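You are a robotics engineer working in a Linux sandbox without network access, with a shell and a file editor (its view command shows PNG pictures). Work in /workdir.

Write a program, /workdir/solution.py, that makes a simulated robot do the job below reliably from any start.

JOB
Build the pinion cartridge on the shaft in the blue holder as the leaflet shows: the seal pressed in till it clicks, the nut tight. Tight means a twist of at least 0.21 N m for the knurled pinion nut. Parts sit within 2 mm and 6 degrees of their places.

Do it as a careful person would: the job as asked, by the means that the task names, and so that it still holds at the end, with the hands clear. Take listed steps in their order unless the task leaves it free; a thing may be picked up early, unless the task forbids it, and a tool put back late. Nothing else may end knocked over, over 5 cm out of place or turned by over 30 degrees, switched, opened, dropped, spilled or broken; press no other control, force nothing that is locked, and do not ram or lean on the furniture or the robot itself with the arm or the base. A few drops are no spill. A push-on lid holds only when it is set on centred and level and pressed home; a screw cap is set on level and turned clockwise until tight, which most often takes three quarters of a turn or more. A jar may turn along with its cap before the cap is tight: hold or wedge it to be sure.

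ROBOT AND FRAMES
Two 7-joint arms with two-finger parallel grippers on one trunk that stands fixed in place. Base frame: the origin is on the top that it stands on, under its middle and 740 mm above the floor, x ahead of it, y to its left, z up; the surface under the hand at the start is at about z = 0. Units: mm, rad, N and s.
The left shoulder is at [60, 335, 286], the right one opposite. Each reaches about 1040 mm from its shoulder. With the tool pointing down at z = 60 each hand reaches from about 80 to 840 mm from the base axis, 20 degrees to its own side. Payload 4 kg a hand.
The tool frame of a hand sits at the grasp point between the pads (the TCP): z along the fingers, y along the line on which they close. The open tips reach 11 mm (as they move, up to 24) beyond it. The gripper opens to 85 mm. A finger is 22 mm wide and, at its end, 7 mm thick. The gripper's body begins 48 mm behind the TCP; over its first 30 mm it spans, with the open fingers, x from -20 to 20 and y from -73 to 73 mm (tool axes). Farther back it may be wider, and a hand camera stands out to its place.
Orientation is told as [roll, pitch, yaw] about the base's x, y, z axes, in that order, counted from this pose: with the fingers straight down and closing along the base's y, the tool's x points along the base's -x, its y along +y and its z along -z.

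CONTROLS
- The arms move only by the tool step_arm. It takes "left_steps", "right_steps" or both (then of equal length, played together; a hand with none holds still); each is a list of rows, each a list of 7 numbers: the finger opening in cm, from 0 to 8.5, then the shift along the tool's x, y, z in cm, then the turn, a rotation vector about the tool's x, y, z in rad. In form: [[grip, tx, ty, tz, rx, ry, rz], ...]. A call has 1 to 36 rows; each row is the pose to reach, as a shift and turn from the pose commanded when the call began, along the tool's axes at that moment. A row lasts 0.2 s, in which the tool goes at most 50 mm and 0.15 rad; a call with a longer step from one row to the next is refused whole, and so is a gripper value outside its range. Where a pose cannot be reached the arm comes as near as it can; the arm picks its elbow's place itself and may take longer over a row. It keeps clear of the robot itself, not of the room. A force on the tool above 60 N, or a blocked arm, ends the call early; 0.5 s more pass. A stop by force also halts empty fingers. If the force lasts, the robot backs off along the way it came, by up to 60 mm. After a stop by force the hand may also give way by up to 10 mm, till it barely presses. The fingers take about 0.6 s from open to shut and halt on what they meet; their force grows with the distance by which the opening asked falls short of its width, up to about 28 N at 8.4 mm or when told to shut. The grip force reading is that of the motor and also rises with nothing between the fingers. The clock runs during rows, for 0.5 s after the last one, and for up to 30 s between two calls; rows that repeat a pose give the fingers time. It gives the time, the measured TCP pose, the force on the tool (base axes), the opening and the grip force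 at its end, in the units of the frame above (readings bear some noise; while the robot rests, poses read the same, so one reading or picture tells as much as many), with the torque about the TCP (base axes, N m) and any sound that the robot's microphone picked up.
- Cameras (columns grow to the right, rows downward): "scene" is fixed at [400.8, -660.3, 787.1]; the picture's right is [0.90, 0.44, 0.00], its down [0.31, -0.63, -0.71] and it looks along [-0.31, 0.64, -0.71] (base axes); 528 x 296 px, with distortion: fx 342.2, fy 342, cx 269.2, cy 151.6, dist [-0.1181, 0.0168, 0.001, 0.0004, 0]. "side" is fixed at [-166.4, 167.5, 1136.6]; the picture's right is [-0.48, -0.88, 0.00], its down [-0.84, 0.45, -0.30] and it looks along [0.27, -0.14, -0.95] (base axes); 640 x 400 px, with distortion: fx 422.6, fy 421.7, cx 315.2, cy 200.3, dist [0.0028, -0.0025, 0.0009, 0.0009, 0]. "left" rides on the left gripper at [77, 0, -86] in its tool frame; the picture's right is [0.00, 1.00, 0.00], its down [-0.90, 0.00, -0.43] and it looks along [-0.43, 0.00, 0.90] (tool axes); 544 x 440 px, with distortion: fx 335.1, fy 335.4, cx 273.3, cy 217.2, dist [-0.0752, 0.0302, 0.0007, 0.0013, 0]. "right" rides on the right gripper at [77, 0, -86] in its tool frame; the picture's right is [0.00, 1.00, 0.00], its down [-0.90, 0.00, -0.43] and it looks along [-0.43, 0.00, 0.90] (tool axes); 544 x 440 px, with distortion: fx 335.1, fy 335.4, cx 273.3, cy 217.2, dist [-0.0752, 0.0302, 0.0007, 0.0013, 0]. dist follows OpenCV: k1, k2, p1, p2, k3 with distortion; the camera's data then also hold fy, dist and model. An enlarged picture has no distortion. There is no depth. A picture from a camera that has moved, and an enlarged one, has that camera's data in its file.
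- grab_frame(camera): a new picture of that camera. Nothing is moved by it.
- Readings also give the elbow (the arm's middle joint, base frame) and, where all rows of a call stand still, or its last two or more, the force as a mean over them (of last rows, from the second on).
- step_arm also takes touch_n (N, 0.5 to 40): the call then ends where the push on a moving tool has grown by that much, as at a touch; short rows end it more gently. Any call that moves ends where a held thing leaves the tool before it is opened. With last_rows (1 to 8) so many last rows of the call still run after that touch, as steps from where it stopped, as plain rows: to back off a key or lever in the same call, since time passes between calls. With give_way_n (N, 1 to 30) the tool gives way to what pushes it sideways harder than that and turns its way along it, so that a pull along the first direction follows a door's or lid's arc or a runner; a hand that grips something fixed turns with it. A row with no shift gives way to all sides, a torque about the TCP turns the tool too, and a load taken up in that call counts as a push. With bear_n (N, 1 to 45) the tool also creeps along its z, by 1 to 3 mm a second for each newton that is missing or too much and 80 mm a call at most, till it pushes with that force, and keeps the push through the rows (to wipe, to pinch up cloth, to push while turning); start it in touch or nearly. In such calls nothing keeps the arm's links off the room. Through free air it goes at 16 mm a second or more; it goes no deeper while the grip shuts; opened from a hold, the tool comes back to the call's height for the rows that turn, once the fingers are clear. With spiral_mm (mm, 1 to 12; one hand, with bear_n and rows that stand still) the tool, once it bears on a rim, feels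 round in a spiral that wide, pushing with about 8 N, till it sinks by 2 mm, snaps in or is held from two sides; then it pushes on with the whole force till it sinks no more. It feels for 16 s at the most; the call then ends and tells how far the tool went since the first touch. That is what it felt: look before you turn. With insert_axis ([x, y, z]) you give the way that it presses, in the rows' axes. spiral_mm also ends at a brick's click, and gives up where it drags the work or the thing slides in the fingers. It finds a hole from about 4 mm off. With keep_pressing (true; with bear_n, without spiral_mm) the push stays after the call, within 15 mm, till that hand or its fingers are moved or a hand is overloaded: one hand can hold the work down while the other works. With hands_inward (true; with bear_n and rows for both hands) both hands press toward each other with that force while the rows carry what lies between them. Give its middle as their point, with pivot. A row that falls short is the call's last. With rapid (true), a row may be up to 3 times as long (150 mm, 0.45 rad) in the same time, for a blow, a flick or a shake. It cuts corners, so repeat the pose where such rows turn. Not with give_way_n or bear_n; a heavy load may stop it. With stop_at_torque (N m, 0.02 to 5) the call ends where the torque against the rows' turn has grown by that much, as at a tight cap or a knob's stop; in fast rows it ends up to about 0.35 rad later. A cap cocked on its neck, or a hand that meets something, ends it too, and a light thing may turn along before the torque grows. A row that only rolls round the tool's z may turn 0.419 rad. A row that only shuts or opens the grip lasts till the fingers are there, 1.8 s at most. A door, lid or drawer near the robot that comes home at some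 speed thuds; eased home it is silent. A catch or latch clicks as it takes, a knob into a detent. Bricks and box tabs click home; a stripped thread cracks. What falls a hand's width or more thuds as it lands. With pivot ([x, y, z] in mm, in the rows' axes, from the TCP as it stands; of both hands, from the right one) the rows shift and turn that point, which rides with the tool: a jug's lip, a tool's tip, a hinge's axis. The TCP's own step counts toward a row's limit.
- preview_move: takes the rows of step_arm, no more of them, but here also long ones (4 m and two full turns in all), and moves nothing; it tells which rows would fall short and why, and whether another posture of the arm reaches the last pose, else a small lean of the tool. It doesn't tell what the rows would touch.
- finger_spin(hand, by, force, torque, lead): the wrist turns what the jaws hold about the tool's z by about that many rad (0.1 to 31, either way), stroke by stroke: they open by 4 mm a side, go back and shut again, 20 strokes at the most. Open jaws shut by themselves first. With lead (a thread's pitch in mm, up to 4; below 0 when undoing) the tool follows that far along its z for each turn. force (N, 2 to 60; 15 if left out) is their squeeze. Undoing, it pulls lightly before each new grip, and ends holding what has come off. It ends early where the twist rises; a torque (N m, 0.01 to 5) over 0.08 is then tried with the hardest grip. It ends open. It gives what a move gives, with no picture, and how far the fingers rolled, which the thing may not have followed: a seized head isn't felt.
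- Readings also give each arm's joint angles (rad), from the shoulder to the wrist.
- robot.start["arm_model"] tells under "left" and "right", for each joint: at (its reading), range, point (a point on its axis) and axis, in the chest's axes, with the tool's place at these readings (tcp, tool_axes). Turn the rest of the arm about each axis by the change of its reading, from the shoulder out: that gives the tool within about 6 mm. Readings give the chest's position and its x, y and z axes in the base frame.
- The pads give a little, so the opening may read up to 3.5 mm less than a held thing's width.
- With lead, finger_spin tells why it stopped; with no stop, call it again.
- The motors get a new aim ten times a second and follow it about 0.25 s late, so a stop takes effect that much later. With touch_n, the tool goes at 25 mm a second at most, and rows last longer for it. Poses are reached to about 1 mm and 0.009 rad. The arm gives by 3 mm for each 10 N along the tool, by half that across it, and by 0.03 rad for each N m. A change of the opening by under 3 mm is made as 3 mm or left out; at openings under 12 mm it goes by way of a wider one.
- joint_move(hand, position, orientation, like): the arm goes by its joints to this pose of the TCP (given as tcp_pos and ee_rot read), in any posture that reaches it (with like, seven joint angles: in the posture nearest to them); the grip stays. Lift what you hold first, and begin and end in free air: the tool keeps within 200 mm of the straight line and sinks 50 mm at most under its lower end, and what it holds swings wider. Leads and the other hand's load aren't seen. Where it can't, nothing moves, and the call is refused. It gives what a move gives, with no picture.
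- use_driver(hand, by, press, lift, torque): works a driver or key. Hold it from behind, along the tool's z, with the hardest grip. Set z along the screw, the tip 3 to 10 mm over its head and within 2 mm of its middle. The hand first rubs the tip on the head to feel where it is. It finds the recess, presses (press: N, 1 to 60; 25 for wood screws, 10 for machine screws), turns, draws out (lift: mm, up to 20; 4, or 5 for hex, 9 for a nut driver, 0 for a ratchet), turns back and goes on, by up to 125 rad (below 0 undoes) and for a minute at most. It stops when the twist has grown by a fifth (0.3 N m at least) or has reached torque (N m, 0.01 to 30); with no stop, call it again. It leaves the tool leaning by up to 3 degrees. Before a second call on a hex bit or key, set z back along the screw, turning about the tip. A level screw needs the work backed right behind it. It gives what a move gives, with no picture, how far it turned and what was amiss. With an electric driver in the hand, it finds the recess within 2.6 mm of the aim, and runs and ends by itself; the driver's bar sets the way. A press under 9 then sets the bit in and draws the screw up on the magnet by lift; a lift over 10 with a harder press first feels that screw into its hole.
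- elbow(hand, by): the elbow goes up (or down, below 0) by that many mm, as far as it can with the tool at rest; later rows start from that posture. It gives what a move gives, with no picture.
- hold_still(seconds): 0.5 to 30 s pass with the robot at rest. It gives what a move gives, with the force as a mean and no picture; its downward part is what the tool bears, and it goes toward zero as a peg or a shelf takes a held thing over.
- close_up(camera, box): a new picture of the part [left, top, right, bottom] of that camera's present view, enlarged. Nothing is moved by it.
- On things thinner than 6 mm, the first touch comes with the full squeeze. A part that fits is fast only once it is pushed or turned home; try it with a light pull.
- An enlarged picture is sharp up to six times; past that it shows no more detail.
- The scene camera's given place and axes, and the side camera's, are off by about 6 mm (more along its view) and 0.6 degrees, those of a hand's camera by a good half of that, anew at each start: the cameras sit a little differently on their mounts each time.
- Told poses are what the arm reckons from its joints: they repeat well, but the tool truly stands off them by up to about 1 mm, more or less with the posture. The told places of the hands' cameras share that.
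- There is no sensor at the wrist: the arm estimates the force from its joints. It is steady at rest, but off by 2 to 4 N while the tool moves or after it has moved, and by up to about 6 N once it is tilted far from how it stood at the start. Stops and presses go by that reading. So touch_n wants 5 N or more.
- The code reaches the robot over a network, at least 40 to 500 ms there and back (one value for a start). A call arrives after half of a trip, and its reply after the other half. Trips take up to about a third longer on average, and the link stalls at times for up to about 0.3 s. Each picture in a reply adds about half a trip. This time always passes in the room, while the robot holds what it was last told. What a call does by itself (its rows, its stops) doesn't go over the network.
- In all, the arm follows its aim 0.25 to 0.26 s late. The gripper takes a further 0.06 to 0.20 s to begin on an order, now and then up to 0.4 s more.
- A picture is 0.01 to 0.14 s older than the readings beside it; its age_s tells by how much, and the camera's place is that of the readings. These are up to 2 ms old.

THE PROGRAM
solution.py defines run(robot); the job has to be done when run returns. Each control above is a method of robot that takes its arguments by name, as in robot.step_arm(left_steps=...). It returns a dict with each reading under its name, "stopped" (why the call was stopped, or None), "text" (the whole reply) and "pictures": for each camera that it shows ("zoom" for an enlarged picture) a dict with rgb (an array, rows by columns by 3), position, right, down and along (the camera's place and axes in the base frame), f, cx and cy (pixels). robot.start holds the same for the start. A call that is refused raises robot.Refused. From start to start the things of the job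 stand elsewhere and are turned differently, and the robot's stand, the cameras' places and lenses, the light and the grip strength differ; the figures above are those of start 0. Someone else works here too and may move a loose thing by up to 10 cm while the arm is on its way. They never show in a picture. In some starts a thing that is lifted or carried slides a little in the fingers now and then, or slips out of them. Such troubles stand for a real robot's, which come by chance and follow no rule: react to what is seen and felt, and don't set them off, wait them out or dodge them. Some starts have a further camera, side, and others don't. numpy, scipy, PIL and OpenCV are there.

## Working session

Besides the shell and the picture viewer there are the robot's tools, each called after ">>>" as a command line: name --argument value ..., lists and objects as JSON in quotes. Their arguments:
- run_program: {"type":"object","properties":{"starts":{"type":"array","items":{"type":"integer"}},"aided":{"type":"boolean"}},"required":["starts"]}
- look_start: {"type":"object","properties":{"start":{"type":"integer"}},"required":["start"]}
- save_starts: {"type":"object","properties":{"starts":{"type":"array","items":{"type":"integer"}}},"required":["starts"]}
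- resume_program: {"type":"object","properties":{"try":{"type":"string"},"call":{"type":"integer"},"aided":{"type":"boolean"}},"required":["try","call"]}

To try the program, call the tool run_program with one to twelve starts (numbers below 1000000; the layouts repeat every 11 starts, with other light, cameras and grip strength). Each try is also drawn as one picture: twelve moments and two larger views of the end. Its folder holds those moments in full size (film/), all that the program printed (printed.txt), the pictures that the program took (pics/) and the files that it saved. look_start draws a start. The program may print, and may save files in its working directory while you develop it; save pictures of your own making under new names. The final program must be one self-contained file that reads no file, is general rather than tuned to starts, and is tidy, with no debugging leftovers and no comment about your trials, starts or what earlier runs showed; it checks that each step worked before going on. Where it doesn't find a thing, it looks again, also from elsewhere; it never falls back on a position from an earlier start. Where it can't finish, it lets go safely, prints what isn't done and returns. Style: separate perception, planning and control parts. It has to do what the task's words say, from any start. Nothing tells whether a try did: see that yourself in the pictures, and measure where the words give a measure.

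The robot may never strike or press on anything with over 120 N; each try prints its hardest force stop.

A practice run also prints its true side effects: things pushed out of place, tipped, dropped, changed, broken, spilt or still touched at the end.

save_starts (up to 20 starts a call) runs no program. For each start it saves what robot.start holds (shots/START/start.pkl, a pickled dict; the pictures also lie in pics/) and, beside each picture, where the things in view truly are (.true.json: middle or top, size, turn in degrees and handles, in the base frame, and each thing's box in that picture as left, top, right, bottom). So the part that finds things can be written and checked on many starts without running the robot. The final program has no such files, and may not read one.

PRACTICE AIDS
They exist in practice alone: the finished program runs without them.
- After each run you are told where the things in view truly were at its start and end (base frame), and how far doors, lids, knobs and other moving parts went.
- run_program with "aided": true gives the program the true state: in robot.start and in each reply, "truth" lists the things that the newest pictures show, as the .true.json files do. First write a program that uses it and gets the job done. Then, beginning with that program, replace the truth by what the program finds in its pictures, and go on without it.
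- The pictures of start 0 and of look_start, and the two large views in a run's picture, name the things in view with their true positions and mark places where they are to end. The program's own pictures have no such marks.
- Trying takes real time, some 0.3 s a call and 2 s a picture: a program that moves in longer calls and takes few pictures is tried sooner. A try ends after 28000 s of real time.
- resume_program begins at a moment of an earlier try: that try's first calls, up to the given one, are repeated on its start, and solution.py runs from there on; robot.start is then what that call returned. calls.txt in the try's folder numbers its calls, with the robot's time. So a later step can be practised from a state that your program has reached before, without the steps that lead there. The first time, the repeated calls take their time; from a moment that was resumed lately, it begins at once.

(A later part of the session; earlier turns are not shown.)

View /workdir/m.png

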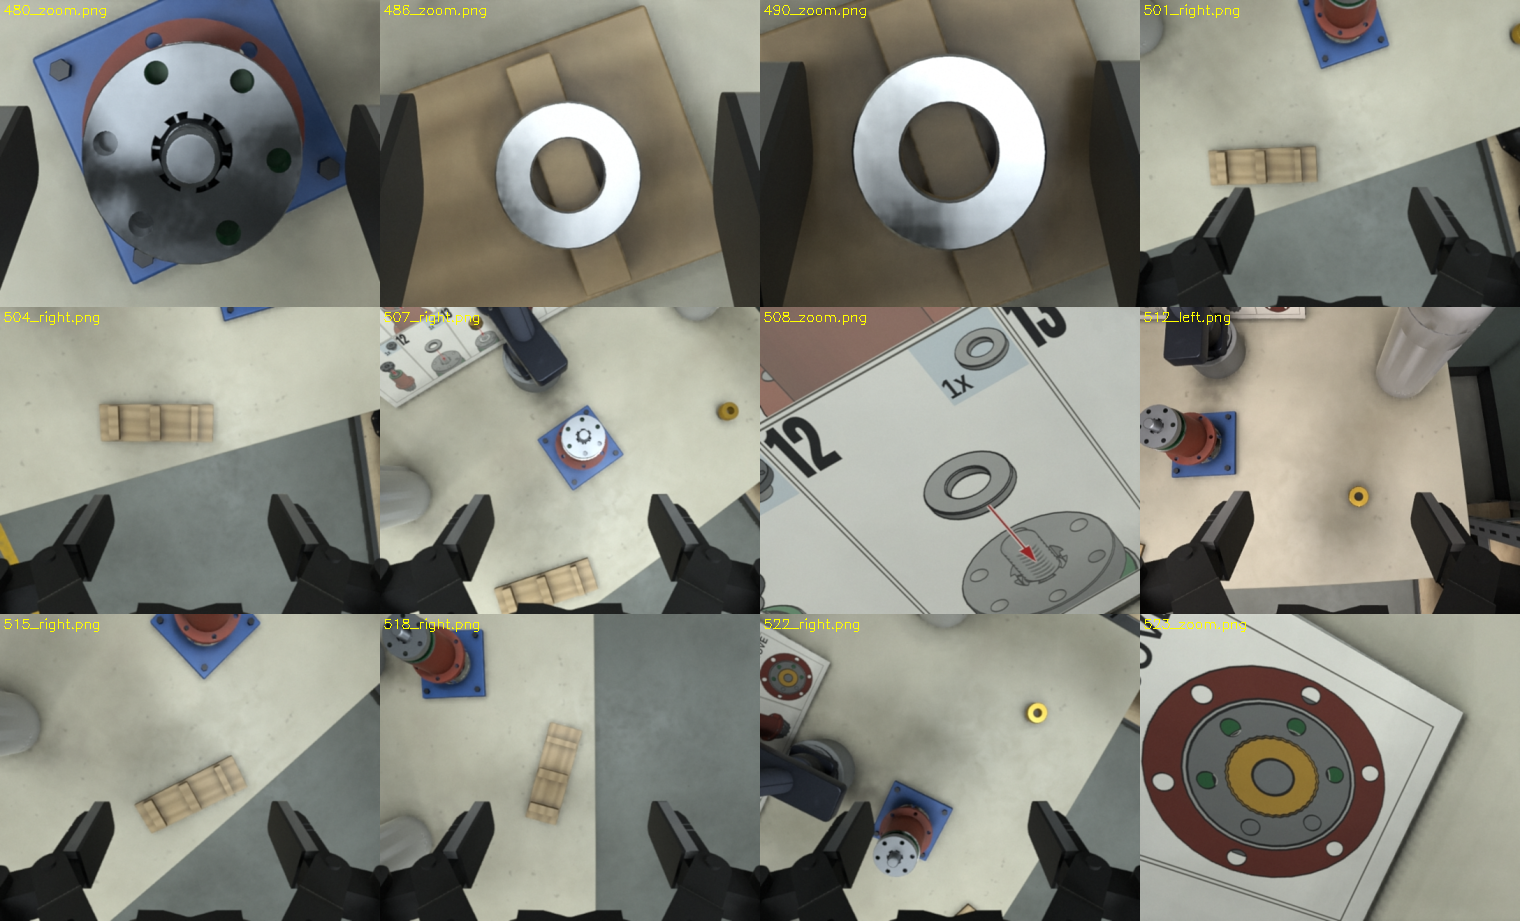

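```bash
cd /workdir && cat src/parts.py src/tactics.py
```

```text
from dataclasses import dataclass, replace
import numpy as np


@dataclass(frozen=True, eq=False)
class Part:
    """A turned part, in mm. Rings, tints and holes are placed by their radius and their height above its foot."""
    name: str
    radius: float
    height: float
    width: float            # across the place where it is gripped
    hold: float             # height from which the pads touch it
    seat: float             # height of its foot above the bench once it is set on
    ledge: float            # height above which the finger tips have to stay on the way there
    rings: tuple            # circular edges that show from above
    tints: tuple            # colours that show from above
    holes: tuple = ()       # circle of six bolt holes, and the radius of each
    shelf: float = 0.0      # height of the rib on which it is laid out
    bite: float = 1.5       # how far the lower corners of the leaning pads reach below hold
    play: float = 14.0      # how much wider the fingers open to get round it
    squeeze: float = 18.0   # how much narrower than its width the fingers are told to close
    soft: bool = False      # whether it gives way to them
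    leans: tuple = (30, 26, 34, 38)     # of the fingers, the best first: at 30 degrees the camera looks down the bore
    hover: float = 138.0    # height of its foot while it is centred on the shaft's tip
    gate: float = 0.0       # height of its foot where the shaft becomes a close fit
    leeway: float = 0.25    # how far off centre it may be there
    likeness: float = 0.55  # least score of its edges in place, where those of other parts look much the same
    outline: tuple = ()     # corners of its side view
    band: tuple = ()        # heights between which it has its width
    underside: tuple = ()   # circular edges that show when it is upside down, if they differ
    colour: str = 'grey'    # of its underside and its flank
    slant: float = 90.0     # degrees by which its axis is off the upright when it lies on its side
    turn: float = 0.0       # degrees by which it has to be tipped, if it has fallen over
    heading: float = None   # where its top points, if it lies on its side
    askew: bool = False     # whether one side of it rests on something else

    def __hash__(self):
        return hash(self.name)

    def __eq__(self, other):
        return isinstance(other, Part) and self.name == other.name

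    @property
    def opening(self):
        return self.width + self.play

    @property
    def fallen(self):
        return bool(self.turn) or self.askew

    @property
    def gripped(self):
        """The opening of the fingers that hold it."""
        return self.width - self.soft * (self.squeeze - 1)

    @property
    def lowest(self):
        """The height down to which its foot can be taken in the fingers."""
        return max(self.seat - 2, self.ledge + 1.5 + self.bite - self.hold)

    def pinched(self, height):
        """A thin part as it is taken at this height over the bench: from straight above, with the very finger tips."""
        return replace(self, hold=0.5 - min(height, 5), bite=0.5, leans=(0, 5, -5, 10))

    def overhanging(self):
        """A thin part as it is taken at the bench's edge: by the sides of the pads, which reach down past that edge."""
        return replace(self, hold=-9.2, bite=-4.2, leans=(38,))

    @property
    def side_view(self):
        """For each circle of its outline as it lies on its side: radius, way along the bench from the grip, height."""
        radii, along = (np.array(self.outline) - (0, np.mean(self.band))).T
        sin, cos = np.sin(np.radians(self.slant)), np.cos(np.radians(self.slant))
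        return np.column_stack([radii, along * sin, along * cos + (radii * sin - along * cos).max()])

    def on_its_side(self):
        radii, along, heights = self.side_view.T
        middle = np.interp(0, along, heights)
        return replace(self, radius=np.hypot(radii, along).max(), height=(heights + radii).max(), hold=middle - 8,
                       bite=3.7, play=14, leans=(30, 45, 15, -30, -15, 0), turn=75, heading=0.0,
                       tints=((3, middle + self.width / 2, self.colour),))

    def upside_down(self):
        radius, level = max(self.outline)
        return replace(self, rings=self.underside, width=2 * radius, hold=max(self.height - level - 5, 3),
                       bite=2, play=min(14, 85 - 2 * radius), leans=(-47,), turn=112,
                       tints=((*np.mean(self.underside[:2], 0), self.colour),))

    def after_a_fall(self):
        """The ways in which it can come to lie."""
        ways = [self, self.upside_down()] if self.underside else [self]
        return ways + [replace(way, askew=True) for way in ways] + ([self.on_its_side()] if self.outline else [])


THIN_LEANS = (30, 26, 34, 38, 18, 44, 10)

SHIM = Part('brass shim', radius=19, height=1, width=38, hold=-5.5, seat=38, ledge=38,
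            rings=((12.9, 1), (18.9, 1)), tints=((16, 1, 'brass'),),
            shelf=15, leans=THIN_LEANS, gate=70, likeness=0.33)
# A taper squeezes out of the pads, so the large cone is taken by the rib round its foot.
LARGE_CONE = Part('large bearing cone', radius=25, height=16, width=50, hold=0.2, seat=39, ledge=38,
                  rings=((13.54, 16), (16.58, 16), (19.4, 14)), tints=((15, 16, 'grey'), (18.4, 14, 'brass')),
                  bite=0.2, play=8, gate=70, likeness=0.45,
                  outline=((25, 0), (25, 2.5), (19.4, 14), (16.6, 16)), band=(0, 2.5),
                  underside=((13.5, 16), (24.9, 16)))
LARGE_CUP = Part('large bearing cup', radius=26, height=13, width=52, hold=3.5, seat=42, ledge=38,
                 rings=((19.97, 13), (25.03, 13)), tints=((22.5, 13, 'grey'),), leeway=0.4, likeness=0.6,
                 outline=((26, 0), (26, 13)), band=(0, 13), underside=((22.95, 13), (25.4, 13)))
SLEEVE = Part('spacer sleeve', radius=16.5, height=22, width=33, hold=7.5, seat=55, ledge=55,
              rings=((13.68, 22), (16.2, 22)), tints=((14.8, 22, 'grey'),), leeway=0.4, likeness=0.63,
              outline=((16.5, 0), (16.5, 22)), band=(0, 22))
CAGE = Part('bearing cage', radius=41, height=59, width=59, hold=39.5, seat=44, ledge=52,
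            rings=((26.2, 59), (29.4, 59)), tints=((27.8, 59, 'grey'), (24, 40, 'red')), holes=(36, 8, 3.25),
            leeway=0.4, outline=((41, 0), (41, 8), (29.5, 8), (29.5, 59)), band=(8, 51), slant=102.7,
            underside=((26.2, 59), (40.9, 59)), colour='red')
SMALL_CUP = Part('small bearing cup', radius=23.5, height=12, width=47, hold=5, seat=78, ledge=103,
                 rings=((20.45, 12), (23.05, 12)), tints=((21.7, 12, 'grey'),), hover=102.5, leeway=0.2, likeness=0.76,
                 outline=((23.5, 0), (23.5, 12)), band=(0, 12), underside=((17.6, 12), (22.6, 12)))
SMALL_CONE = Part('small bearing cone', radius=22.6, height=15.5, width=45, hold=8, seat=77, ledge=103,
                  rings=((11, 15.7), (22.75, 15.7)), tints=((14, 15, 'grey'),), gate=115, likeness=0.58,
                  outline=((15.3, 0), (17.4, 2), (22.6, 13), (22.6, 15.5)), band=(8, 15.5), slant=65,
                  underside=((10.7, 15.5), (15.3, 15.5), (17.4, 13.5)))
SLINGER = Part('oil slinger', radius=21, height=2, width=42, hold=-5, seat=92.7, ledge=103,
               rings=((10.38, 2), (20.85, 2)), tints=((15.5, 2, 'grey'),),
               shelf=15, leans=THIN_LEANS, gate=115, likeness=0.45)
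SEAL = Part('oil seal', radius=28, height=13, width=56, hold=3.5, seat=97, ledge=103,
            rings=((20, 10), (28, 10)), tints=((24, 10, 'green'),), squeeze=13, soft=True, leeway=0.4,
            outline=((25, 0), (25, 7), (28, 7), (28, 10)), band=(0, 10),
            underside=((16.2, 12.5), (24.15, 12.5), (27.9, 5.3)), colour='green')
FLANGE = Part('drive flange', radius=28, height=25, width=56, hold=15.5, seat=94, ledge=105,
              rings=((10.45, 25), (27.75, 25)), tints=((15, 25, 'grey'),), holes=(22.1, 25, 3.15),
              bite=2.5, leeway=0.4, likeness=0.52,
              outline=((18, 0), (18, 15), (28, 15), (28, 25)), band=(15, 25), slant=56,
              underside=((10.45, 25), (16, 25), (27.75, 10)))
WASHER = Part('washer', radius=15, height=3, width=30, hold=-4.5, seat=119, ledge=119,
              rings=((7.8, 3), (14.7, 3)), tints=((11, 3, 'grey'),), shelf=15, leans=THIN_LEANS, leeway=0.4)
NUT = Part('nut', radius=16, height=16, width=32, hold=6.5, seat=129.5, ledge=122,
           rings=((7.26, 16), (15.1, 16)), tints=((11, 16, 'brass'),), bite=3.5, leeway=0.4,
           outline=((12, 0), (12, 4), (16, 4), (16, 16)), band=(4, 16),
           underside=((7.8, 16), (11.7, 16)), colour='brass')
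LEAFLET_ORDER = (SHIM, LARGE_CONE, LARGE_CUP, SLEEVE, CAGE, SMALL_CUP, SMALL_CONE, SLINGER, SEAL, FLANGE, WASHER, NUT)

SHAFT_TOP = 132.0
SHAFT_STEPS = ((7, 132), (10, 116), (12.5, 71))     # radius and top of the thread, the splines and the journal
TIP_RINGS = ((5.6, 0.0), (6.95, -1.35))     # both edges of the chamfer; in shadow only the outer one shows
SPLINE_RIDGE = (9.2, 116.0)
HOLDER_SIDE = 100.0
NUT_PITCH = 1.5
NUT_TIGHT = 121.5
from bench import *

ALL_YAWS = np.radians(np.arange(-180, 180, 15))
FINE_YAWS = np.radians(np.arange(-180, 180, 10))
RIB_YAWS = FINE_YAWS[np.abs(np.cos(FINE_YAWS)) > 0.75]
LOOK_LEANS = np.radians([30, 26, 34, 38])
CRAMPED_LEANS = np.radians([30, 36, 42, 48])
SHIFT_LEANS = np.radians([-30, -25, -20, -10, 0, 10, 20, 25, 30, 40])
SPIN_LEANS = np.radians([0, -3, 3, -5, 5, -7, 7, -10, 10])
LOW_LEANS = np.radians([-45, 64])       # beyond these, the hand's body meets the bench
SIXTH = np.pi / 3
NUT_FIRST_TURN = 1.1
NUDGE_TURN = 0.6
HOOK_DEPTH = 4.0
SLIDE_OPENING = 27.0


def hold_offset(axes, leans, part):
    """From the part's foot to the TCP, so that the lower corners of the pads grip it a little past its middle."""
    slope = np.maximum(np.abs(np.tan(leans)), 1e-6)
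    past = np.minimum(part.bite / slope, PAD_HALF_WIDTH * np.cos(leans))
    side = np.where(leans >= 0, 1., -1.)[..., None]
    corner = (part.hold - past * slope)[..., None] * UP - side * past[..., None] * unit(axes[..., 0] * [1, 1, 0])
    return corner + side * PAD_HALF_WIDTH * axes[..., 0] - tip_reach(part.gripped) * axes[..., 2]


class Tactics:
    """Chooses the hand and the stance for each step of the job."""

    def __init__(self, planner, bench):
        self.planner, self.bench = planner, bench

    def upright(self, hand, part, foot, rises, yaws, leans, posts, twists=0):
        """Stances that hold the part level at these heights above foot, turned by twists about its axis."""
        rises, twists = np.broadcast_arrays(rises, twists)

        def waypoints(axes, leans):
            turns = rot(twists[:, None] * UP) @ axes
            return foot + hold_offset(turns, leans + 0 * rises, part) + rises[:, None] * UP, turns
        return self.planner.stances(hand, yaws, leans, waypoints, hand_balls(part.opening), posts,
                                    lambda leans: 6 * (not part.turn) * np.abs(leans - np.radians(part.leans[0])))

    def cornered(self, hand, corners, yaws, leans, opening, posts, twists=0):
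        """Stances with the lower corners of the leaning finger tips about these points, turned there by twists."""
        def waypoints(axes, leans):
            turns = rot(np.broadcast_to(twists, len(corners))[:, None] * UP) @ axes
            return (corners - 2.5 * unit(turns[..., 0] * [1, 1, 0]) + PAD_HALF_WIDTH * turns[..., 0]
                    - tip_reach(opening) * turns[..., 2]), turns
        return self.planner.stances(hand, yaws, leans, waypoints, hand_balls(opening), posts,
                                    lambda leans: 12 * np.abs(leans - LOOK_LEANS[0]))

    def on_bench(self, hand, part, foot, leans):
        """Stances to take or to leave a loose part: above it, half way down, and round it."""
        posts = np.vstack([self.bench.posts(without=part), self.planner.tower])
        rises = (part.height - part.hold + 45, 15, 0)
        if foot[2] > 11:
            # On a rib, a part is best taken with the fingers closing squarely across that.
            square = self.bench.board_yaw()
            stances = [replace(stance, cost=stance.cost + 14 * max(abs(wrap(stance.yaw - square, np.pi)) - 0.35, 0))
                       for stance in self.upright(hand, part, foot, rises, square + RIB_YAWS, leans, posts)]
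            return sorted(stances, key=lambda stance: stance.cost)
        posts = np.vstack([posts, self.bench.rib_posts()])
        if part.heading is None:
            return self.upright(hand, part, foot, rises, FINE_YAWS, leans, posts)
        # From its side, a part comes up with the end on top over which the wrist leans.
        stances = self.upright(hand, part, foot, rises, part.heading + np.array([0, np.pi]), leans, posts)
        return [stance for stance in stances if (stance.lean > 0) == (np.cos(stance.yaw - part.heading) > 0)]

    def on_shaft(self, hand, part, yaws, leans):
        """Stances to bring a part down over the shaft; for the nut, to give it its first turn too."""
        posts = np.vstack([self.bench.posts(without=part), self.bench.shaft_posts()])
        twists = (0, 0, -NUT_FIRST_TURN / 2, -NUT_FIRST_TURN) if part is NUT else 0
        rises = (165, 130, 130, 130) if part is NUT else (165, 130, part.lowest)
        return self.upright(hand, part, self.bench.axis, rises, yaws, leans, posts, twists)

    def followed(self, firsts, seconds):
        """Those first stances that a second one can follow at the same lean, with the cost of that added."""
        found = []
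        for lean in {second.lean for second in seconds}:
            matching = [second for second in seconds if second.lean == lean][:30]
            for first in [first for first in firsts if first.lean == lean][:40]:
                onward = min(second.cost + 0.4 * self.planner.travel(first.postures[0], second.postures[0])
                             for second in matching)
                found.append(replace(first, cost=first.cost + onward))
        return found

    def best_hand(self, options, ready):
        """From one list of stances for each hand, the one with the best stance; ready are the hands already in use."""
        return min(options, key=lambda stances: min(
            (self.planner.effort(stance) + (stance.hand not in ready) for stance in stances), default=np.inf))

    def carry(self, part, foot, ready):
        """One hand's stances to take a part from foot: to the shaft, or, if it has fallen over, to be tipped up."""
        leans = np.radians(part.leans)
        options = [self.on_bench(hand, part, foot, leans) for hand in HANDS]
        return self.best_hand(options if part.turn else [
            takes and self.followed(takes, self.on_shaft(hand, part, ALL_YAWS, leans))
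            for hand, takes in zip(HANDS, options)], ready)

    def shift(self, part, spot, leans, ready):
        """One hand's stances to take a part from where it lies to another spot."""
        options = [self.on_bench(hand, part, self.bench.places[part], leans) for hand in HANDS]
        return self.best_hand([takes and self.followed(takes, self.on_bench(hand, part, spot, leans))
                               for hand, takes in zip(HANDS, options)], ready)

    def relay(self, part, ready):
        """Stances to take a part that is awkward to reach, and a spot for it that is not."""
        bench = self.bench
        for spot in bench.free_ribs() if part.shelf else bench.free_spots(part, bench.places[part])[:48:4]:
            stances = self.shift(part, spot, SHIFT_LEANS, ready)
            if stances and self.carry(part, spot, ready):
                return stances, spot
        return [], None

    def drag(self, part, ready):
        """Stances that hook the shut finger tips into the bore of a hemmed-in part, and a spot to draw it to."""
        foot, posts = self.bench.places[part], self.bench.all_posts(without=part)
        for spot in self.bench.free_spots(part, foot)[:40:2]:
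            if not (self.bench.way_is_free(part, foot, spot) and self.carry(part, spot, ready)):
                continue
            corners = np.array([foot + 45 * UP, foot, spot, spot + 45 * UP]) + (part.height - HOOK_DEPTH) * UP
            yaws = np.arctan2(*(spot - foot)[1::-1]) + np.radians(np.arange(-60, 61, 15))
            options = [self.cornered(hand, corners, yaws, CRAMPED_LEANS, 0, posts) for hand in HANDS]
            stances = self.best_hand(options, ready)
            if stances:
                return stances, spot
        return [], None

    def stroke(self, part, foot, stop, hands=HANDS, yaws=None):
        """Stances that press both finger tips on a flat ring, side by side, and slide it from foot to stop."""
        corners = np.array([foot + 40 * UP, foot, stop, stop + 40 * UP]) + part.height * UP
        posts = self.bench.all_posts(without=part)
        yaws = yaws or np.arctan2(*(stop - foot)[1::-1]) + np.radians([0, -15, 15, 180, 165, 195])
        return [stance for hand in hands
                for stance in self.cornered(hand, corners, yaws, CRAMPED_LEANS, SLIDE_OPENING, posts)]

    def at_edge(self, hand, part, foot, shift=0):
        """Stances to take an overhanging part: above it, round it, and then shifted inward by so many mm."""
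        yaws, outward = [np.pi * (self.bench.outward > 0)], self.bench.outward
        places = foot + np.array([(0, 0, 55), (0, 0, 0), (-outward * shift, 0, 0)])
        self.planner.admit(foot, 70)
        self.planner.allow(foot[:2] + [[-100], [100]])

        def waypoints(axes, leans):
            return places + hold_offset(axes, leans, part), axes
        return self.planner.stances(hand, yaws, np.radians(part.leans), waypoints, hand_balls(part.opening),
                                    self.bench.all_posts(without=part))

    def feel_for_edge(self, part, foot):
        """Stances to feel for the edge straight out from foot, for a hand that can bring the part home from there."""
        bench, part, brink = self.bench, part.overhanging(), self.bench.by_edge(foot[1], 0)
        hands = HANDS if bench.way_is_free(part, foot, brink) else ()
        return [stance for hand in hands for stance in self.at_edge(hand, part, bench.by_edge(foot[1], -50), 100)[:1]
                if self.stroke(part, foot, brink, [hand], [stance.yaw])
                and self.on_bench(hand, part, bench.first_places[part], [stance.lean])]

    def way_out(self, part):
        """Stops by which a flat part can be slid to a spot from which it can go straight on to the bench's edge."""
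        spots, costs = self.bench.slide_net(part)

        def passes(a, b):
            if b == 1:
                return self.feel_for_edge(part, spots[a])
            stances = self.stroke(part, spots[a], spots[b])
            if not stances and not self.stroke(part, spots[b], spots[b], HANDS, list(ALL_YAWS[::2])):
                costs[:, b] = np.inf
            return stances and self.bench.way_is_free(part, spots[a], spots[b])
        return spots[(checked_chain(costs, passes) or [])[1:-1]]

    def settle(self, hand, part, lean):
        """Stances to lower a fallen part, taken at this lean, tipped up till it touches the bench; and the spot."""
        lean = np.clip(lean + np.radians(-part.turn if lean > 0 else part.turn), *LOW_LEANS)
        tipped, foot = replace(part, hold=2.5, bite=1.5, height=30, heading=None), self.bench.last_places[part]
        for spot in [*self.bench.free_spots(part, foot, 45)[::2], *self.bench.free_spots(part, foot)[::2], foot]:
            stances = self.on_bench(hand, tipped, spot, [lean])
            if stances:
                return stances, spot
        return [], None

    def above(self, part, ready):
        """Stances with the camera above a loose part."""
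        corners = self.bench.places[part] + np.outer([part.height + 55], UP)
        return self.best_hand([self.cornered(hand, corners, ALL_YAWS, CRAMPED_LEANS, 60, self.bench.all_posts())
                               for hand in HANDS], ready)

    def over_shaft(self, hands, heights, opening, twists=0):
        """Stances with the finger tips on either side of the shaft at these heights and the camera above it."""
        corners = self.bench.axis + np.outer(heights, UP)
        posts = np.vstack([self.bench.posts(), self.bench.shaft_posts()[:1]])
        return [stance for hand in hands
                for stance in self.cornered(hand, corners, ALL_YAWS, LOOK_LEANS, opening, posts, twists)]

    def round_nut(self, ready):
        """Stances as upright as may be, in which the wrist is free to roll both ways with the nut in the jaws."""
        for sweep in (1.3, 0.8, 0.4):
            rolls = rot(np.array([0, 0, 0.5, 1, 0, -0.5, -1])[:, None] * sweep * UP)
            rises = np.array([175] + [131] * 6)[:, None] * UP

            def waypoints(axes, leans):
                return self.bench.axis + rises - (tip_reach(NUT.width) - 6) * axes[..., 2], axes @ rolls
            stances = [stance for hand in HANDS for stance in self.planner.stances(
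                hand, ALL_YAWS, SPIN_LEANS, waypoints, hand_balls(NUT.width + 16), self.bench.posts(),
                lambda leans: 25 * np.abs(leans) + (hand not in ready))]
            if stances:
                return stances
        return []

    def round_tip(self, hand):
        """Stances that show the shaft's tip to the hand's camera from several sides and distances."""
        sights = np.array([(10, 0, 62)] * 4 + [(10, 35, 62), (10, -35, 62), (-10, 0, 125)], float)
        posts = np.vstack([self.planner.things, self.planner.tower])
        for least_lean, roll in ((15, 0.55), (15, 0.3), (0, 0.55), (0, 0.3)):
            rolls = rot(np.array([0, roll, 0, -roll, 0, 0, 0])[:, None] * UP)

            def waypoints(axes, leans):
                turns = axes @ rolls
                return self.bench.tip - (turns @ sights[..., None])[..., 0], turns
            stances = self.planner.stances(hand, ALL_YAWS, np.radians(np.arange(least_lean, 41, 5)), waypoints,
                                           hand_balls(85), posts, lambda leans: 5 * np.abs(leans - LOOK_LEANS[0]))
            if stances:
                return stances
        return []
```

```bash
cd /workdir && cat src/vision.py
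```

```text
import cv2
from copy import copy
from scipy.optimize import least_squares
from scipy.ndimage import gaussian_filter1d
from parts import *
from kin import *

CAMERA_AXES = rot([0, -CAMERA_PITCH, 0]) @ np.array([[0., -1., 0.], [1., 0., 0.], [0., 0., 1.]])


def camera_pose(tcp, axes, mount):
    """Place and axes (right, down, along) of a hand's camera; mount holds its small shift and turn in the tool."""
    return tcp + axes @ (CAMERA_PLACE + mount[:3]), axes @ rot(mount[3:]) @ CAMERA_AXES


def fit_mount(shots):
    """The camera's mount, the shaft's tip and how many shots agree, from (tcp, axes, seen) shots of the tip."""
    def misses(x):
        rows = []
        for tcp, axes, seen in shots:
            eye, camera = camera_pose(tcp, axes, x[:6])
            rows.append(((x[6:] - eye) @ camera - seen) / [0.2, 0.2, 0.5])
        return np.concatenate(rows + [x[:3] / 4, x[3:6] / 0.006, [(x[8] - SHAFT_TOP) / 0.2]])
    eye, camera = camera_pose(*shots[0][:2], np.zeros(6))
    found = least_squares(misses, [0] * 6 + list(eye + camera @ shots[0][2]), x_scale='jac')
    worst = np.abs(found.fun[:-7]).reshape(-1, 3).max(1)
    if worst.max() > 2.5 and len(shots) > 3:
        return fit_mount([shot for shot, miss in zip(shots, worst) if miss < worst.max()])
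    return found.x[:6], found.x[6:], len(shots)


def circle(count):
    angles = (np.arange(count) + 0.5) * 2 * np.pi / count
    return np.stack([np.cos(angles), np.sin(angles), np.zeros(count)], 1)


def tilted(tilt):
    return rot([tilt[0], tilt[1], 0])


@dataclass
class Sighting:
    """A turned part as fitted to a picture: the middle of its foot, its tilt and how well its edges match."""
    foot: np.ndarray
    tilt: np.ndarray
    match: float
    ring_match: np.ndarray

    @property
    def score(self):
        """Like match, but low as soon as one of the edges is missing."""
        return (self.match + self.ring_match.min()) / 2


class View:
    """A picture together with the pose of its camera in the base frame."""

    def __init__(self, picture, pose=None):
        self.lens = {key: picture.get(key) for key in ('f', 'fy', 'cx', 'cy', 'dist')}
        self.eye, self.axes = pose or (np.array(picture['position'], float),
                                       np.column_stack([picture[key] for key in ('right', 'down', 'along')]))
        self.rgb = np.asarray(picture['rgb'], np.float32)
        # The square root evens out the contrast of dark and bright parts.
        self.tone = np.sqrt((self.rgb + 6) / (np.percentile(self.rgb, 75) + 6)).astype(np.float32)
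        self.windows = [(0, np.inf)]

    def unsquashed(self, middle, squash):
        """The view in which a thing squashed about its middle has its own shape again."""
        view = copy(self)
        view.eye, view.axes = middle + np.linalg.solve(squash, self.eye - middle), squash.T @ self.axes
        return view

    def through(self, part, foot):
        """The view of only what shows through both ends of the bore of a part with its foot at this point."""
        view, bore = copy(self), part.rings[0][0] - 0.3
        view.windows = [(self.project(end), bore * self.scale(end)) for end in (foot, foot + part.height * UP)]
        return view

    def project(self, points):
        x, y, z = np.moveaxis((points - self.eye) @ self.axes, -1, 0)
        z = np.maximum(z, 0.4 * np.hypot(x, y) + 1e-6)
        x, y, lens = x / z, y / z, self.lens
        if lens['dist'] is not None:
            k1, k2, p1, p2, k3 = lens['dist']
            rr = x * x + y * y
            radial = 1 + rr * (k1 + rr * (k2 + rr * k3))
            x, y = (x * radial + 2 * p1 * x * y + p2 * (rr + 2 * x * x),
                    y * radial + p1 * (rr + 2 * y * y) + 2 * p2 * x * y)
        return np.stack([lens['f'] * x + lens['cx'], (lens['fy'] or lens['f']) * y + lens['cy']], -1)

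    def level(self, point, height):
        """Where the line of sight through a point has this height; a thing's direction is surer than its distance."""
        return self.eye + (point - self.eye) * (self.eye[2] - height) / (self.eye[2] - point[..., 2:])

    def uncovered(self, pixels):
        return np.all([np.linalg.norm(pixels - middle, axis=-1) < size for middle, size in self.windows], 0)

    def inside(self, pixels, border=2):
        framed = (pixels >= border) & (pixels < np.array(self.rgb.shape[1::-1]) - 1 - border)
        return framed.all(-1) & self.uncovered(pixels)

    def scale(self, point):
        """Pixels to the mm at this point."""
        return self.lens['f'] / max((point - self.eye) @ self.axes[:, 2], 1.0)

    @staticmethod
    def sample(image, pixels):
        pixels = pixels.astype(np.float32)
        flat = pixels.reshape(-1, pixels.shape[-2], 2)
        values = cv2.remap(image, flat, None, cv2.INTER_LINEAR, borderMode=cv2.BORDER_REPLICATE)
        return values.reshape(pixels.shape[:-1] + image.shape[2:])

    def plan(self, middle, half, pitch, image):
        """The picture laid onto a level square about middle; rows run along y, columns along x."""
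        steps = np.arange(-round(half / pitch), round(half / pitch) + 1) * pitch
        pixels = self.project(middle + np.stack([*np.meshgrid(steps, steps), np.zeros((len(steps),) * 2)], -1))
        blur = 0.45 * max(self.scale(middle) * pitch, 1.2)
        return self.sample(cv2.GaussianBlur(image, (0, 0), blur), pixels), self.inside(pixels), steps


class RingSearch:
    """Scores every place on a level square by how well a part's circular edges fit the picture there."""

    def __init__(self, view, middle, half, pitch, faint=0.02):
        self.view, self.middle, self.pitch, self.cache = view, middle, pitch, {}
        plan, seen, self.steps = view.plan(middle, half, pitch, view.tone)
        gx, gy = (cv2.Sobel(plan, cv2.CV_32F, dx, 1 - dx) / 8 for dx in (1, 0))
        xx, yy, xy = (gx * gx).mean(2), (gy * gy).mean(2), (gx * gy).mean(2)
        weight = cv2.erode(seen.astype(np.float32), None) / (xx + yy + faint ** 2)
        self.fields = (xx - yy) * weight, 2 * xy * weight

    def ring(self, radius):
        key = round(radius / self.pitch, 1)
        if key not in self.cache:
            y, x = np.mgrid[(slice(-int(key) - 2, int(key) + 3),) * 2]
            band = np.maximum(1 - np.abs(np.hypot(x, y) - key), 0)
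            angle = 2 * np.arctan2(y, x)
            self.cache[key] = sum(
                cv2.filter2D(field, -1, (wave * band / band.sum()).astype(np.float32), borderType=cv2.BORDER_CONSTANT)
                for field, wave in zip(self.fields, (np.cos(angle), np.sin(angle))))
        return self.cache[key]

    def score(self, rings, height):
        """The score map for a part whose foot stands at this height."""
        eye, total = self.view.eye, 0
        nadir = (eye[:2] - self.middle[:2] - self.steps[0]) / self.pitch
        for radius, z in rings:
            grow = (eye[2] - self.middle[2]) / max(eye[2] - height - z, 20)
            warp = np.column_stack([grow * np.eye(2), nadir * (1 - grow)])
            total = total + cv2.warpAffine(self.ring(radius * grow), warp, self.fields[0].shape,
                                           flags=cv2.INTER_LINEAR | cv2.WARP_INVERSE_MAP)
        return total / len(rings)

    def peaks(self, rings, height, count=1, within=np.inf):
        """The best places for the part's foot, each with its score."""
        score = self.score(rings, height)
        near = np.hypot(*np.meshgrid(self.steps, self.steps)) <= within
        rows, columns = np.nonzero((score >= cv2.dilate(score * near, np.ones((7, 7)))) & near)
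        return [(score[rows[i], columns[i]], np.array([self.middle[0] + self.steps[columns[i]],
                                                       self.middle[1] + self.steps[rows[i]], height]))
                for i in np.argsort(-score[rows, columns])[:count]]


def lying_edges(search, part, heading):
    """The edges that show of a part on its side in the middle of the search, as kernels for the search's fields."""
    view, (radii, along, heights) = search.view, part.side_view.T
    axes = rot(heading * UP) @ rot([0, np.radians(part.slant), 0])
    middles = search.middle * [1, 1, 0] + np.outer(along, rot(heading * UP)[:, 0]) + np.outer(heights, UP)
    spokes = circle(160) @ axes.T
    rims = middles[:, None] + radii[:, None, None] * spokes
    shows = ((view.eye - rims) * spokes).sum(-1) > 0
    grazing = np.roll(shows, 1, 1)[0] != shows[0]
    flanks = np.linspace(rims[:-1, grazing], rims[1:, grazing], 40)[:, np.diff(along) > 1]
    shows[[0, -1]] |= ((view.eye - middles[[0, -1]]) @ axes[:, 2] * [-1, 1] > 0)[:, None]
    ends = [np.vstack([np.roll(rims, k, 1)[shows], flanks[k:39 + k].reshape(-1, 3)]) for k in (0, 1)]
    a, b = ((view.level(points, search.middle[2]) - search.middle)[:, :2] @ [1, 1j] / search.pitch for points in ends)
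    weights = np.abs(b - a) * np.where(np.arange(len(a)) < shows.sum(), 1, 3)
    half = int(np.abs(a).max()) + 2
    across, down = (np.maximum(1 - np.abs(v[:, None] - np.arange(-half, half + 1)), 0) for v in (a.real, a.imag))
    kernel = -(down.T * weights * np.exp(2j * np.angle(b - a))) @ across / weights.sum()
    return kernel.real.astype(np.float32), kernel.imag.astype(np.float32)


def locate_lying(view, part, near, within, fineness):
    """The best fit of a part on its side about near, to so many steps in its radius: score, foot and heading."""
    middle = np.append(near[:2], part.height / 2)
    search, fits = RingSearch(view, middle, within + 1.4 * part.radius, part.radius / fineness, 0.27 / fineness), []
    inside = np.abs(np.meshgrid(search.steps, search.steps)).max(0) <= within
    for heading in np.linspace(0, 2 * np.pi, 2 * fineness, endpoint=False):
        score = inside * sum(map(cv2.filter2D, search.fields, (-1, -1), lying_edges(search, part, heading)))
        row, column = np.unravel_index(score.argmax(), score.shape)
        fits.append((score.max(), np.array([near[0] + search.steps[column], near[1] + search.steps[row], 0]), heading))
    return max(fits, key=lambda fit: fit[0])


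def fit_rings(view, rings, foot, tilt=(0, 0), rise=2.0, sway=0.001):
    """Refine a part's pose on its circular edges; rise (mm) and sway (rad) are the doubts about height and tilt."""
    rings = np.asarray(rings, float)
    shape = rings[:, :1, None] * circle(72) + rings[:, 1:, None] * UP
    pivot = rings[:, 1].mean() * UP
    scale = view.scale(foot + pivot)
    image = cv2.GaussianBlur(view.tone, (0, 0), 0.7 if scale < 3 else 1.0)
    first = np.array([*(foot + tilted(tilt) @ pivot), *tilt], float)
    state, prior = first.copy(), np.diag(1 / np.array([50, 50, rise, sway, sway]) ** 2)
    snug = max(0.2 * scale, 0.6)

    def pixels_at(s):
        return view.project((shape - pivot) @ tilted(s[3:]).T + s[:3])
    for window in snug * np.array([3.5, 2.5, 2, 1.5, 1.2, 1.2]):
        pixels = pixels_at(state)
        along = unit(np.roll(pixels, -1, 1) - np.roll(pixels, 1, 1) + 1e-9)
        normal = along[..., ::-1] * [1, -1]
        offsets = np.arange(-np.ceil(4 * window) - 2, np.ceil(4 * window) + 3) / 2
        lines = pixels[..., None, :] + offsets[:, None] * normal[..., None, :]
        sides = [view.sample(image, lines + side * along[..., None, :]) for side in (-1, 0, 1)]
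        profile = sum(sides) / 3
        across = np.sqrt(((profile[..., 2:, :] - profile[..., :-2, :]) ** 2).mean(-1))
        skew = np.sqrt(((sides[2] - sides[0])[..., 1:-1, :] ** 2).mean(-1)) / 2
        before, here, after = across[..., :-2], across[..., 1:-1], across[..., 2:]
        crest = (here >= before) & (here > after) & (skew[..., 1:-1] < 0.5 * here)
        shift = offsets[2:-2] + 0.25 * (before - after) / np.minimum(before - 2 * here + after, -1e-9)
        merit = crest * here ** 2 / (here ** 2 + 0.012 ** 2) * view.inside(pixels)[..., None]
        best = (merit * np.sqrt(here) / (1 + (shift / window) ** 4)).argmax(-1)[..., None]
        miss, merit = (np.take_along_axis(a, best, -1)[..., 0] for a in (shift, merit))
        miss = np.where(merit > 0, miss, 0)
        steps = np.diag([0.1, 0.1, 0.1, 0.002, 0.002])
        jac = np.stack([((pixels_at(state + s) - pixels) * normal).sum(-1).ravel() / s.sum() for s in steps], 1)
        weight = (merit / (1 + (miss / window) ** 2) ** 2).ravel() / (3 * snug ** 2)
        pull = jac.T @ (weight * miss.ravel()) + prior @ (first - state)
        state += np.linalg.solve(jac.T * weight @ jac + prior, pull)
    match = (merit * (np.abs(miss) < 1.5 * snug)).mean(1) / np.maximum(view.uncovered(pixels).mean(1), 0.6)
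    return Sighting(state[:3] - tilted(state[3:]) @ pivot, state[3:], match.mean(), match)


def locate(view, rings, near, within, heights=(0,), tilts=((0, 0),), **doubt):
    """The best fit of a part whose foot is within this distance of near, at one of these heights above it."""
    rings = np.asarray(rings, float)
    middle = near + rings[:, 1].max() * UP
    pitch = max(1 / view.scale(middle), 0.35, within / 150)
    search = RingSearch(view, middle, within + 1.2 * rings[:, 0].max() + 0.5 * np.ptp(rings[:, 1]) + 3, pitch)
    peaks = [peak for height in heights for peak in search.peaks(rings, near[2] + height, 2, within + np.ptp(heights))]
    peaks.sort(key=lambda peak: -peak[0])
    pivot = rings[:, 1].mean() * UP
    fits = [fit_rings(view, rings, foot + pivot - tilted(tilt) @ pivot, tilt, **doubt)
            for _, foot in peaks[:3] for tilt in tilts]
    return max(fits, key=lambda fit: fit.match, default=Sighting(near, np.zeros(2), 0.0, np.zeros(len(rings))))


def sixfold_peak(score):
    """The angle, within a sixth of a turn, at which a score taken round a circle peaks, and its mean there."""
    folded = score.reshape(6, -1).mean(0)
    return (folded.argmax() + 0.5) * 2 * np.pi / len(score), folded.max()


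def spline_phase(view, tip):
    """Where the shaft's splines point, from the bright ridges of their lead-ins."""
    radius, height = SPLINE_RIDGE
    points = np.append(tip[:2], height) + (radius + np.array([-0.5, 0, 0.5]))[:, None, None] * circle(720)
    tone = gaussian_filter1d(view.sample(view.tone, view.project(points)).mean((0, 2)), 2, mode='wrap')
    ridge = np.maximum(tone - np.maximum(np.roll(tone, 11), np.roll(tone, -11)), 0)
    return sixfold_peak(gaussian_filter1d(ridge / (ridge + 0.15), 3, mode='wrap'))


def hole_phase(view, part, sighting):
    """Where a part's bolt holes lie, from those of their outlines that its body does not hide."""
    radius, height, size = part.holes
    turn, image = tilted(sighting.tilt), cv2.GaussianBlur(view.tone, (0, 0), 1.0)
    middles, top = radius * circle(720)[:, None] + height * UP, sighting.foot + part.height * UP
    inner, outer = ((middles + r * circle(24)) @ turn.T + sighting.foot for r in (size - 0.35, size + 0.35))
    hidden = (height < part.height) & (np.linalg.norm(view.level(outer, top[2]) - top, axis=-1) < part.width / 2 + 1)
    step = ~hidden * ((view.sample(image, view.project(outer)) - view.sample(image, view.project(inner))) ** 2).mean(-1)
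    return sixfold_peak((step / (step + 0.05 ** 2)).mean(1))


def shares(rgb):
    return np.moveaxis(rgb / (rgb.mean(-1, keepdims=True) + 12), -1, 0)


def tint_of(rgb):
    red, green, blue = shares(rgb)
    glare = np.interp(rgb.mean(-1), [150, 220], [0, 0.14])
    return np.select([green - np.maximum(red, blue) > 0.14, np.minimum(red, green) - blue > 0.3 - glare,
                      red - green > 0.27], ['green', 'brass', 'red'], 'grey')


def has_tints(view, part, sighting):
    """Whether the part's colours show where they should."""
    turn = tilted(sighting.tilt)
    return all((tint_of(view.sample(view.rgb, view.project((radius * circle(36) + z * UP) @ turn.T + sighting.foot)))
                == tint).mean() > 0.35 for radius, z, tint in part.tints)


def lies_on(view, part, seat):
    """Whether the part shows level and centred with its foot at this point."""
    fit = locate(view, part.rings, seat, 1.5, rise=2.5, sway=0.01)
    log('on shaft', fit.score, fit.foot - seat)  # dbg
    off = fit.foot - seat
    return (fit.score - 0.06 * max(off[2] - 1, 0) > part.likeness and np.hypot(*off[:2]) < 2.2 and abs(off[2]) < 3.4
            and has_tints(view, part, fit))


def find_holder(view):
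    """The middle and the turn of the blue square plate, if all of it shows."""
    plan, seen, steps = view.plan(view.eye * [1, 1, 0] + 8 * UP, 500, 1.5, view.rgb)
    white = np.percentile(view.rgb, 80, axis=(0, 1))     # the bench top shows the picture's colour cast
    red, green, blue = shares(plan * white.mean() / white)
    plate = ((blue - red > 0.4) & (blue - green > 0.27) & seen).astype(np.uint8)
    plate = cv2.morphologyEx(cv2.morphologyEx(plate, cv2.MORPH_OPEN, np.ones((3, 3))), cv2.MORPH_CLOSE, np.ones((5, 5)))
    for outline in cv2.findContours(plate, cv2.RETR_EXTERNAL, cv2.CHAIN_APPROX_NONE)[0]:
        middle, sides, angle = cv2.minAreaRect(outline)
        filled = cv2.contourArea(cv2.convexHull(outline)) / (np.prod(sides) + 1)
        if np.abs(1.5 * np.array(sides) - HOLDER_SIDE).max() < 11 and filled > 0.8:
            return view.eye[:2] + steps[0] + 1.5 * np.array(middle), np.radians(angle)
    return None


def candidates(view, parts):
    """Places in a wide picture where one of these parts may lie, the likeliest first."""
    ahead = view.eye - view.axes[:, 2] * (view.eye[2] - 12) / view.axes[2, 2]
    search, peaks = RingSearch(view, ahead, 0.9 * view.eye[2], 1.0), []
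    tiles = np.mgrid[-300:301:100, -300:301:100, 0:1].reshape(3, -1).T + ahead
    for part in parts:
        if part.heading is None:
            peaks += search.peaks(part.rings, part.shelf, 3)
        else:
            fits = [locate_lying(view, part, tile, 51, 16)[:2] for tile in tiles[view.inside(view.project(tiles), -20)]]
            peaks += sorted(fits, key=lambda fit: -fit[0])[:10]
    return [foot for score, foot in sorted(peaks, key=lambda peak: -peak[0]) if score > 0.42]


def locate_askew(view, part, near, within):
    """The best fit of a part that is propped up on one side."""
    return locate(view, part.rings, np.append(near[:2], 6), within, tilts=0.28 * circle(6)[:, :2], rise=6, sway=0.15)


def recognise(view, near, parts):
    """Which of these parts most likely lies about here in an enlarged picture, where its foot is, and how surely."""
    guesses = []
    for part in parts:
        if part.heading is not None:
            match, foot, heading = locate_lying(view, part, near, 14, 30)
            part, fit = replace(part, heading=heading), Sighting(foot, np.zeros(2), match, np.array([match]))
            score = match - 0.04
        else:
            fit = (locate_askew(view, part, near, 12) if part.askew else
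                   locate(view, part.rings, np.append(near[:2], part.shelf), 12, list({0.0, -part.shelf}), rise=6))
            # An underside may show the edges of the top as well as its own, and so wins a tie.
            score = fit.match + 0.08 * bool(part.turn) - 0.3 * (fit.ring_match.min() < 0.3)
            score -= part.askew * (0.08 if np.linalg.norm(fit.tilt) > 0.1 else 0.4)
        score -= 0.008 * abs(fit.foot[2] - part.shelf) + 0.3 * (not has_tints(view, part, fit))
        if score > 0.45: log('recognise', near, part.name, part.turn, part.askew, score, fit.ring_match, fit.foot[2], fit.tilt)  # dbg
        guesses.append((part, fit.foot, score))
    return max(guesses, key=lambda guess: guess[2])
```

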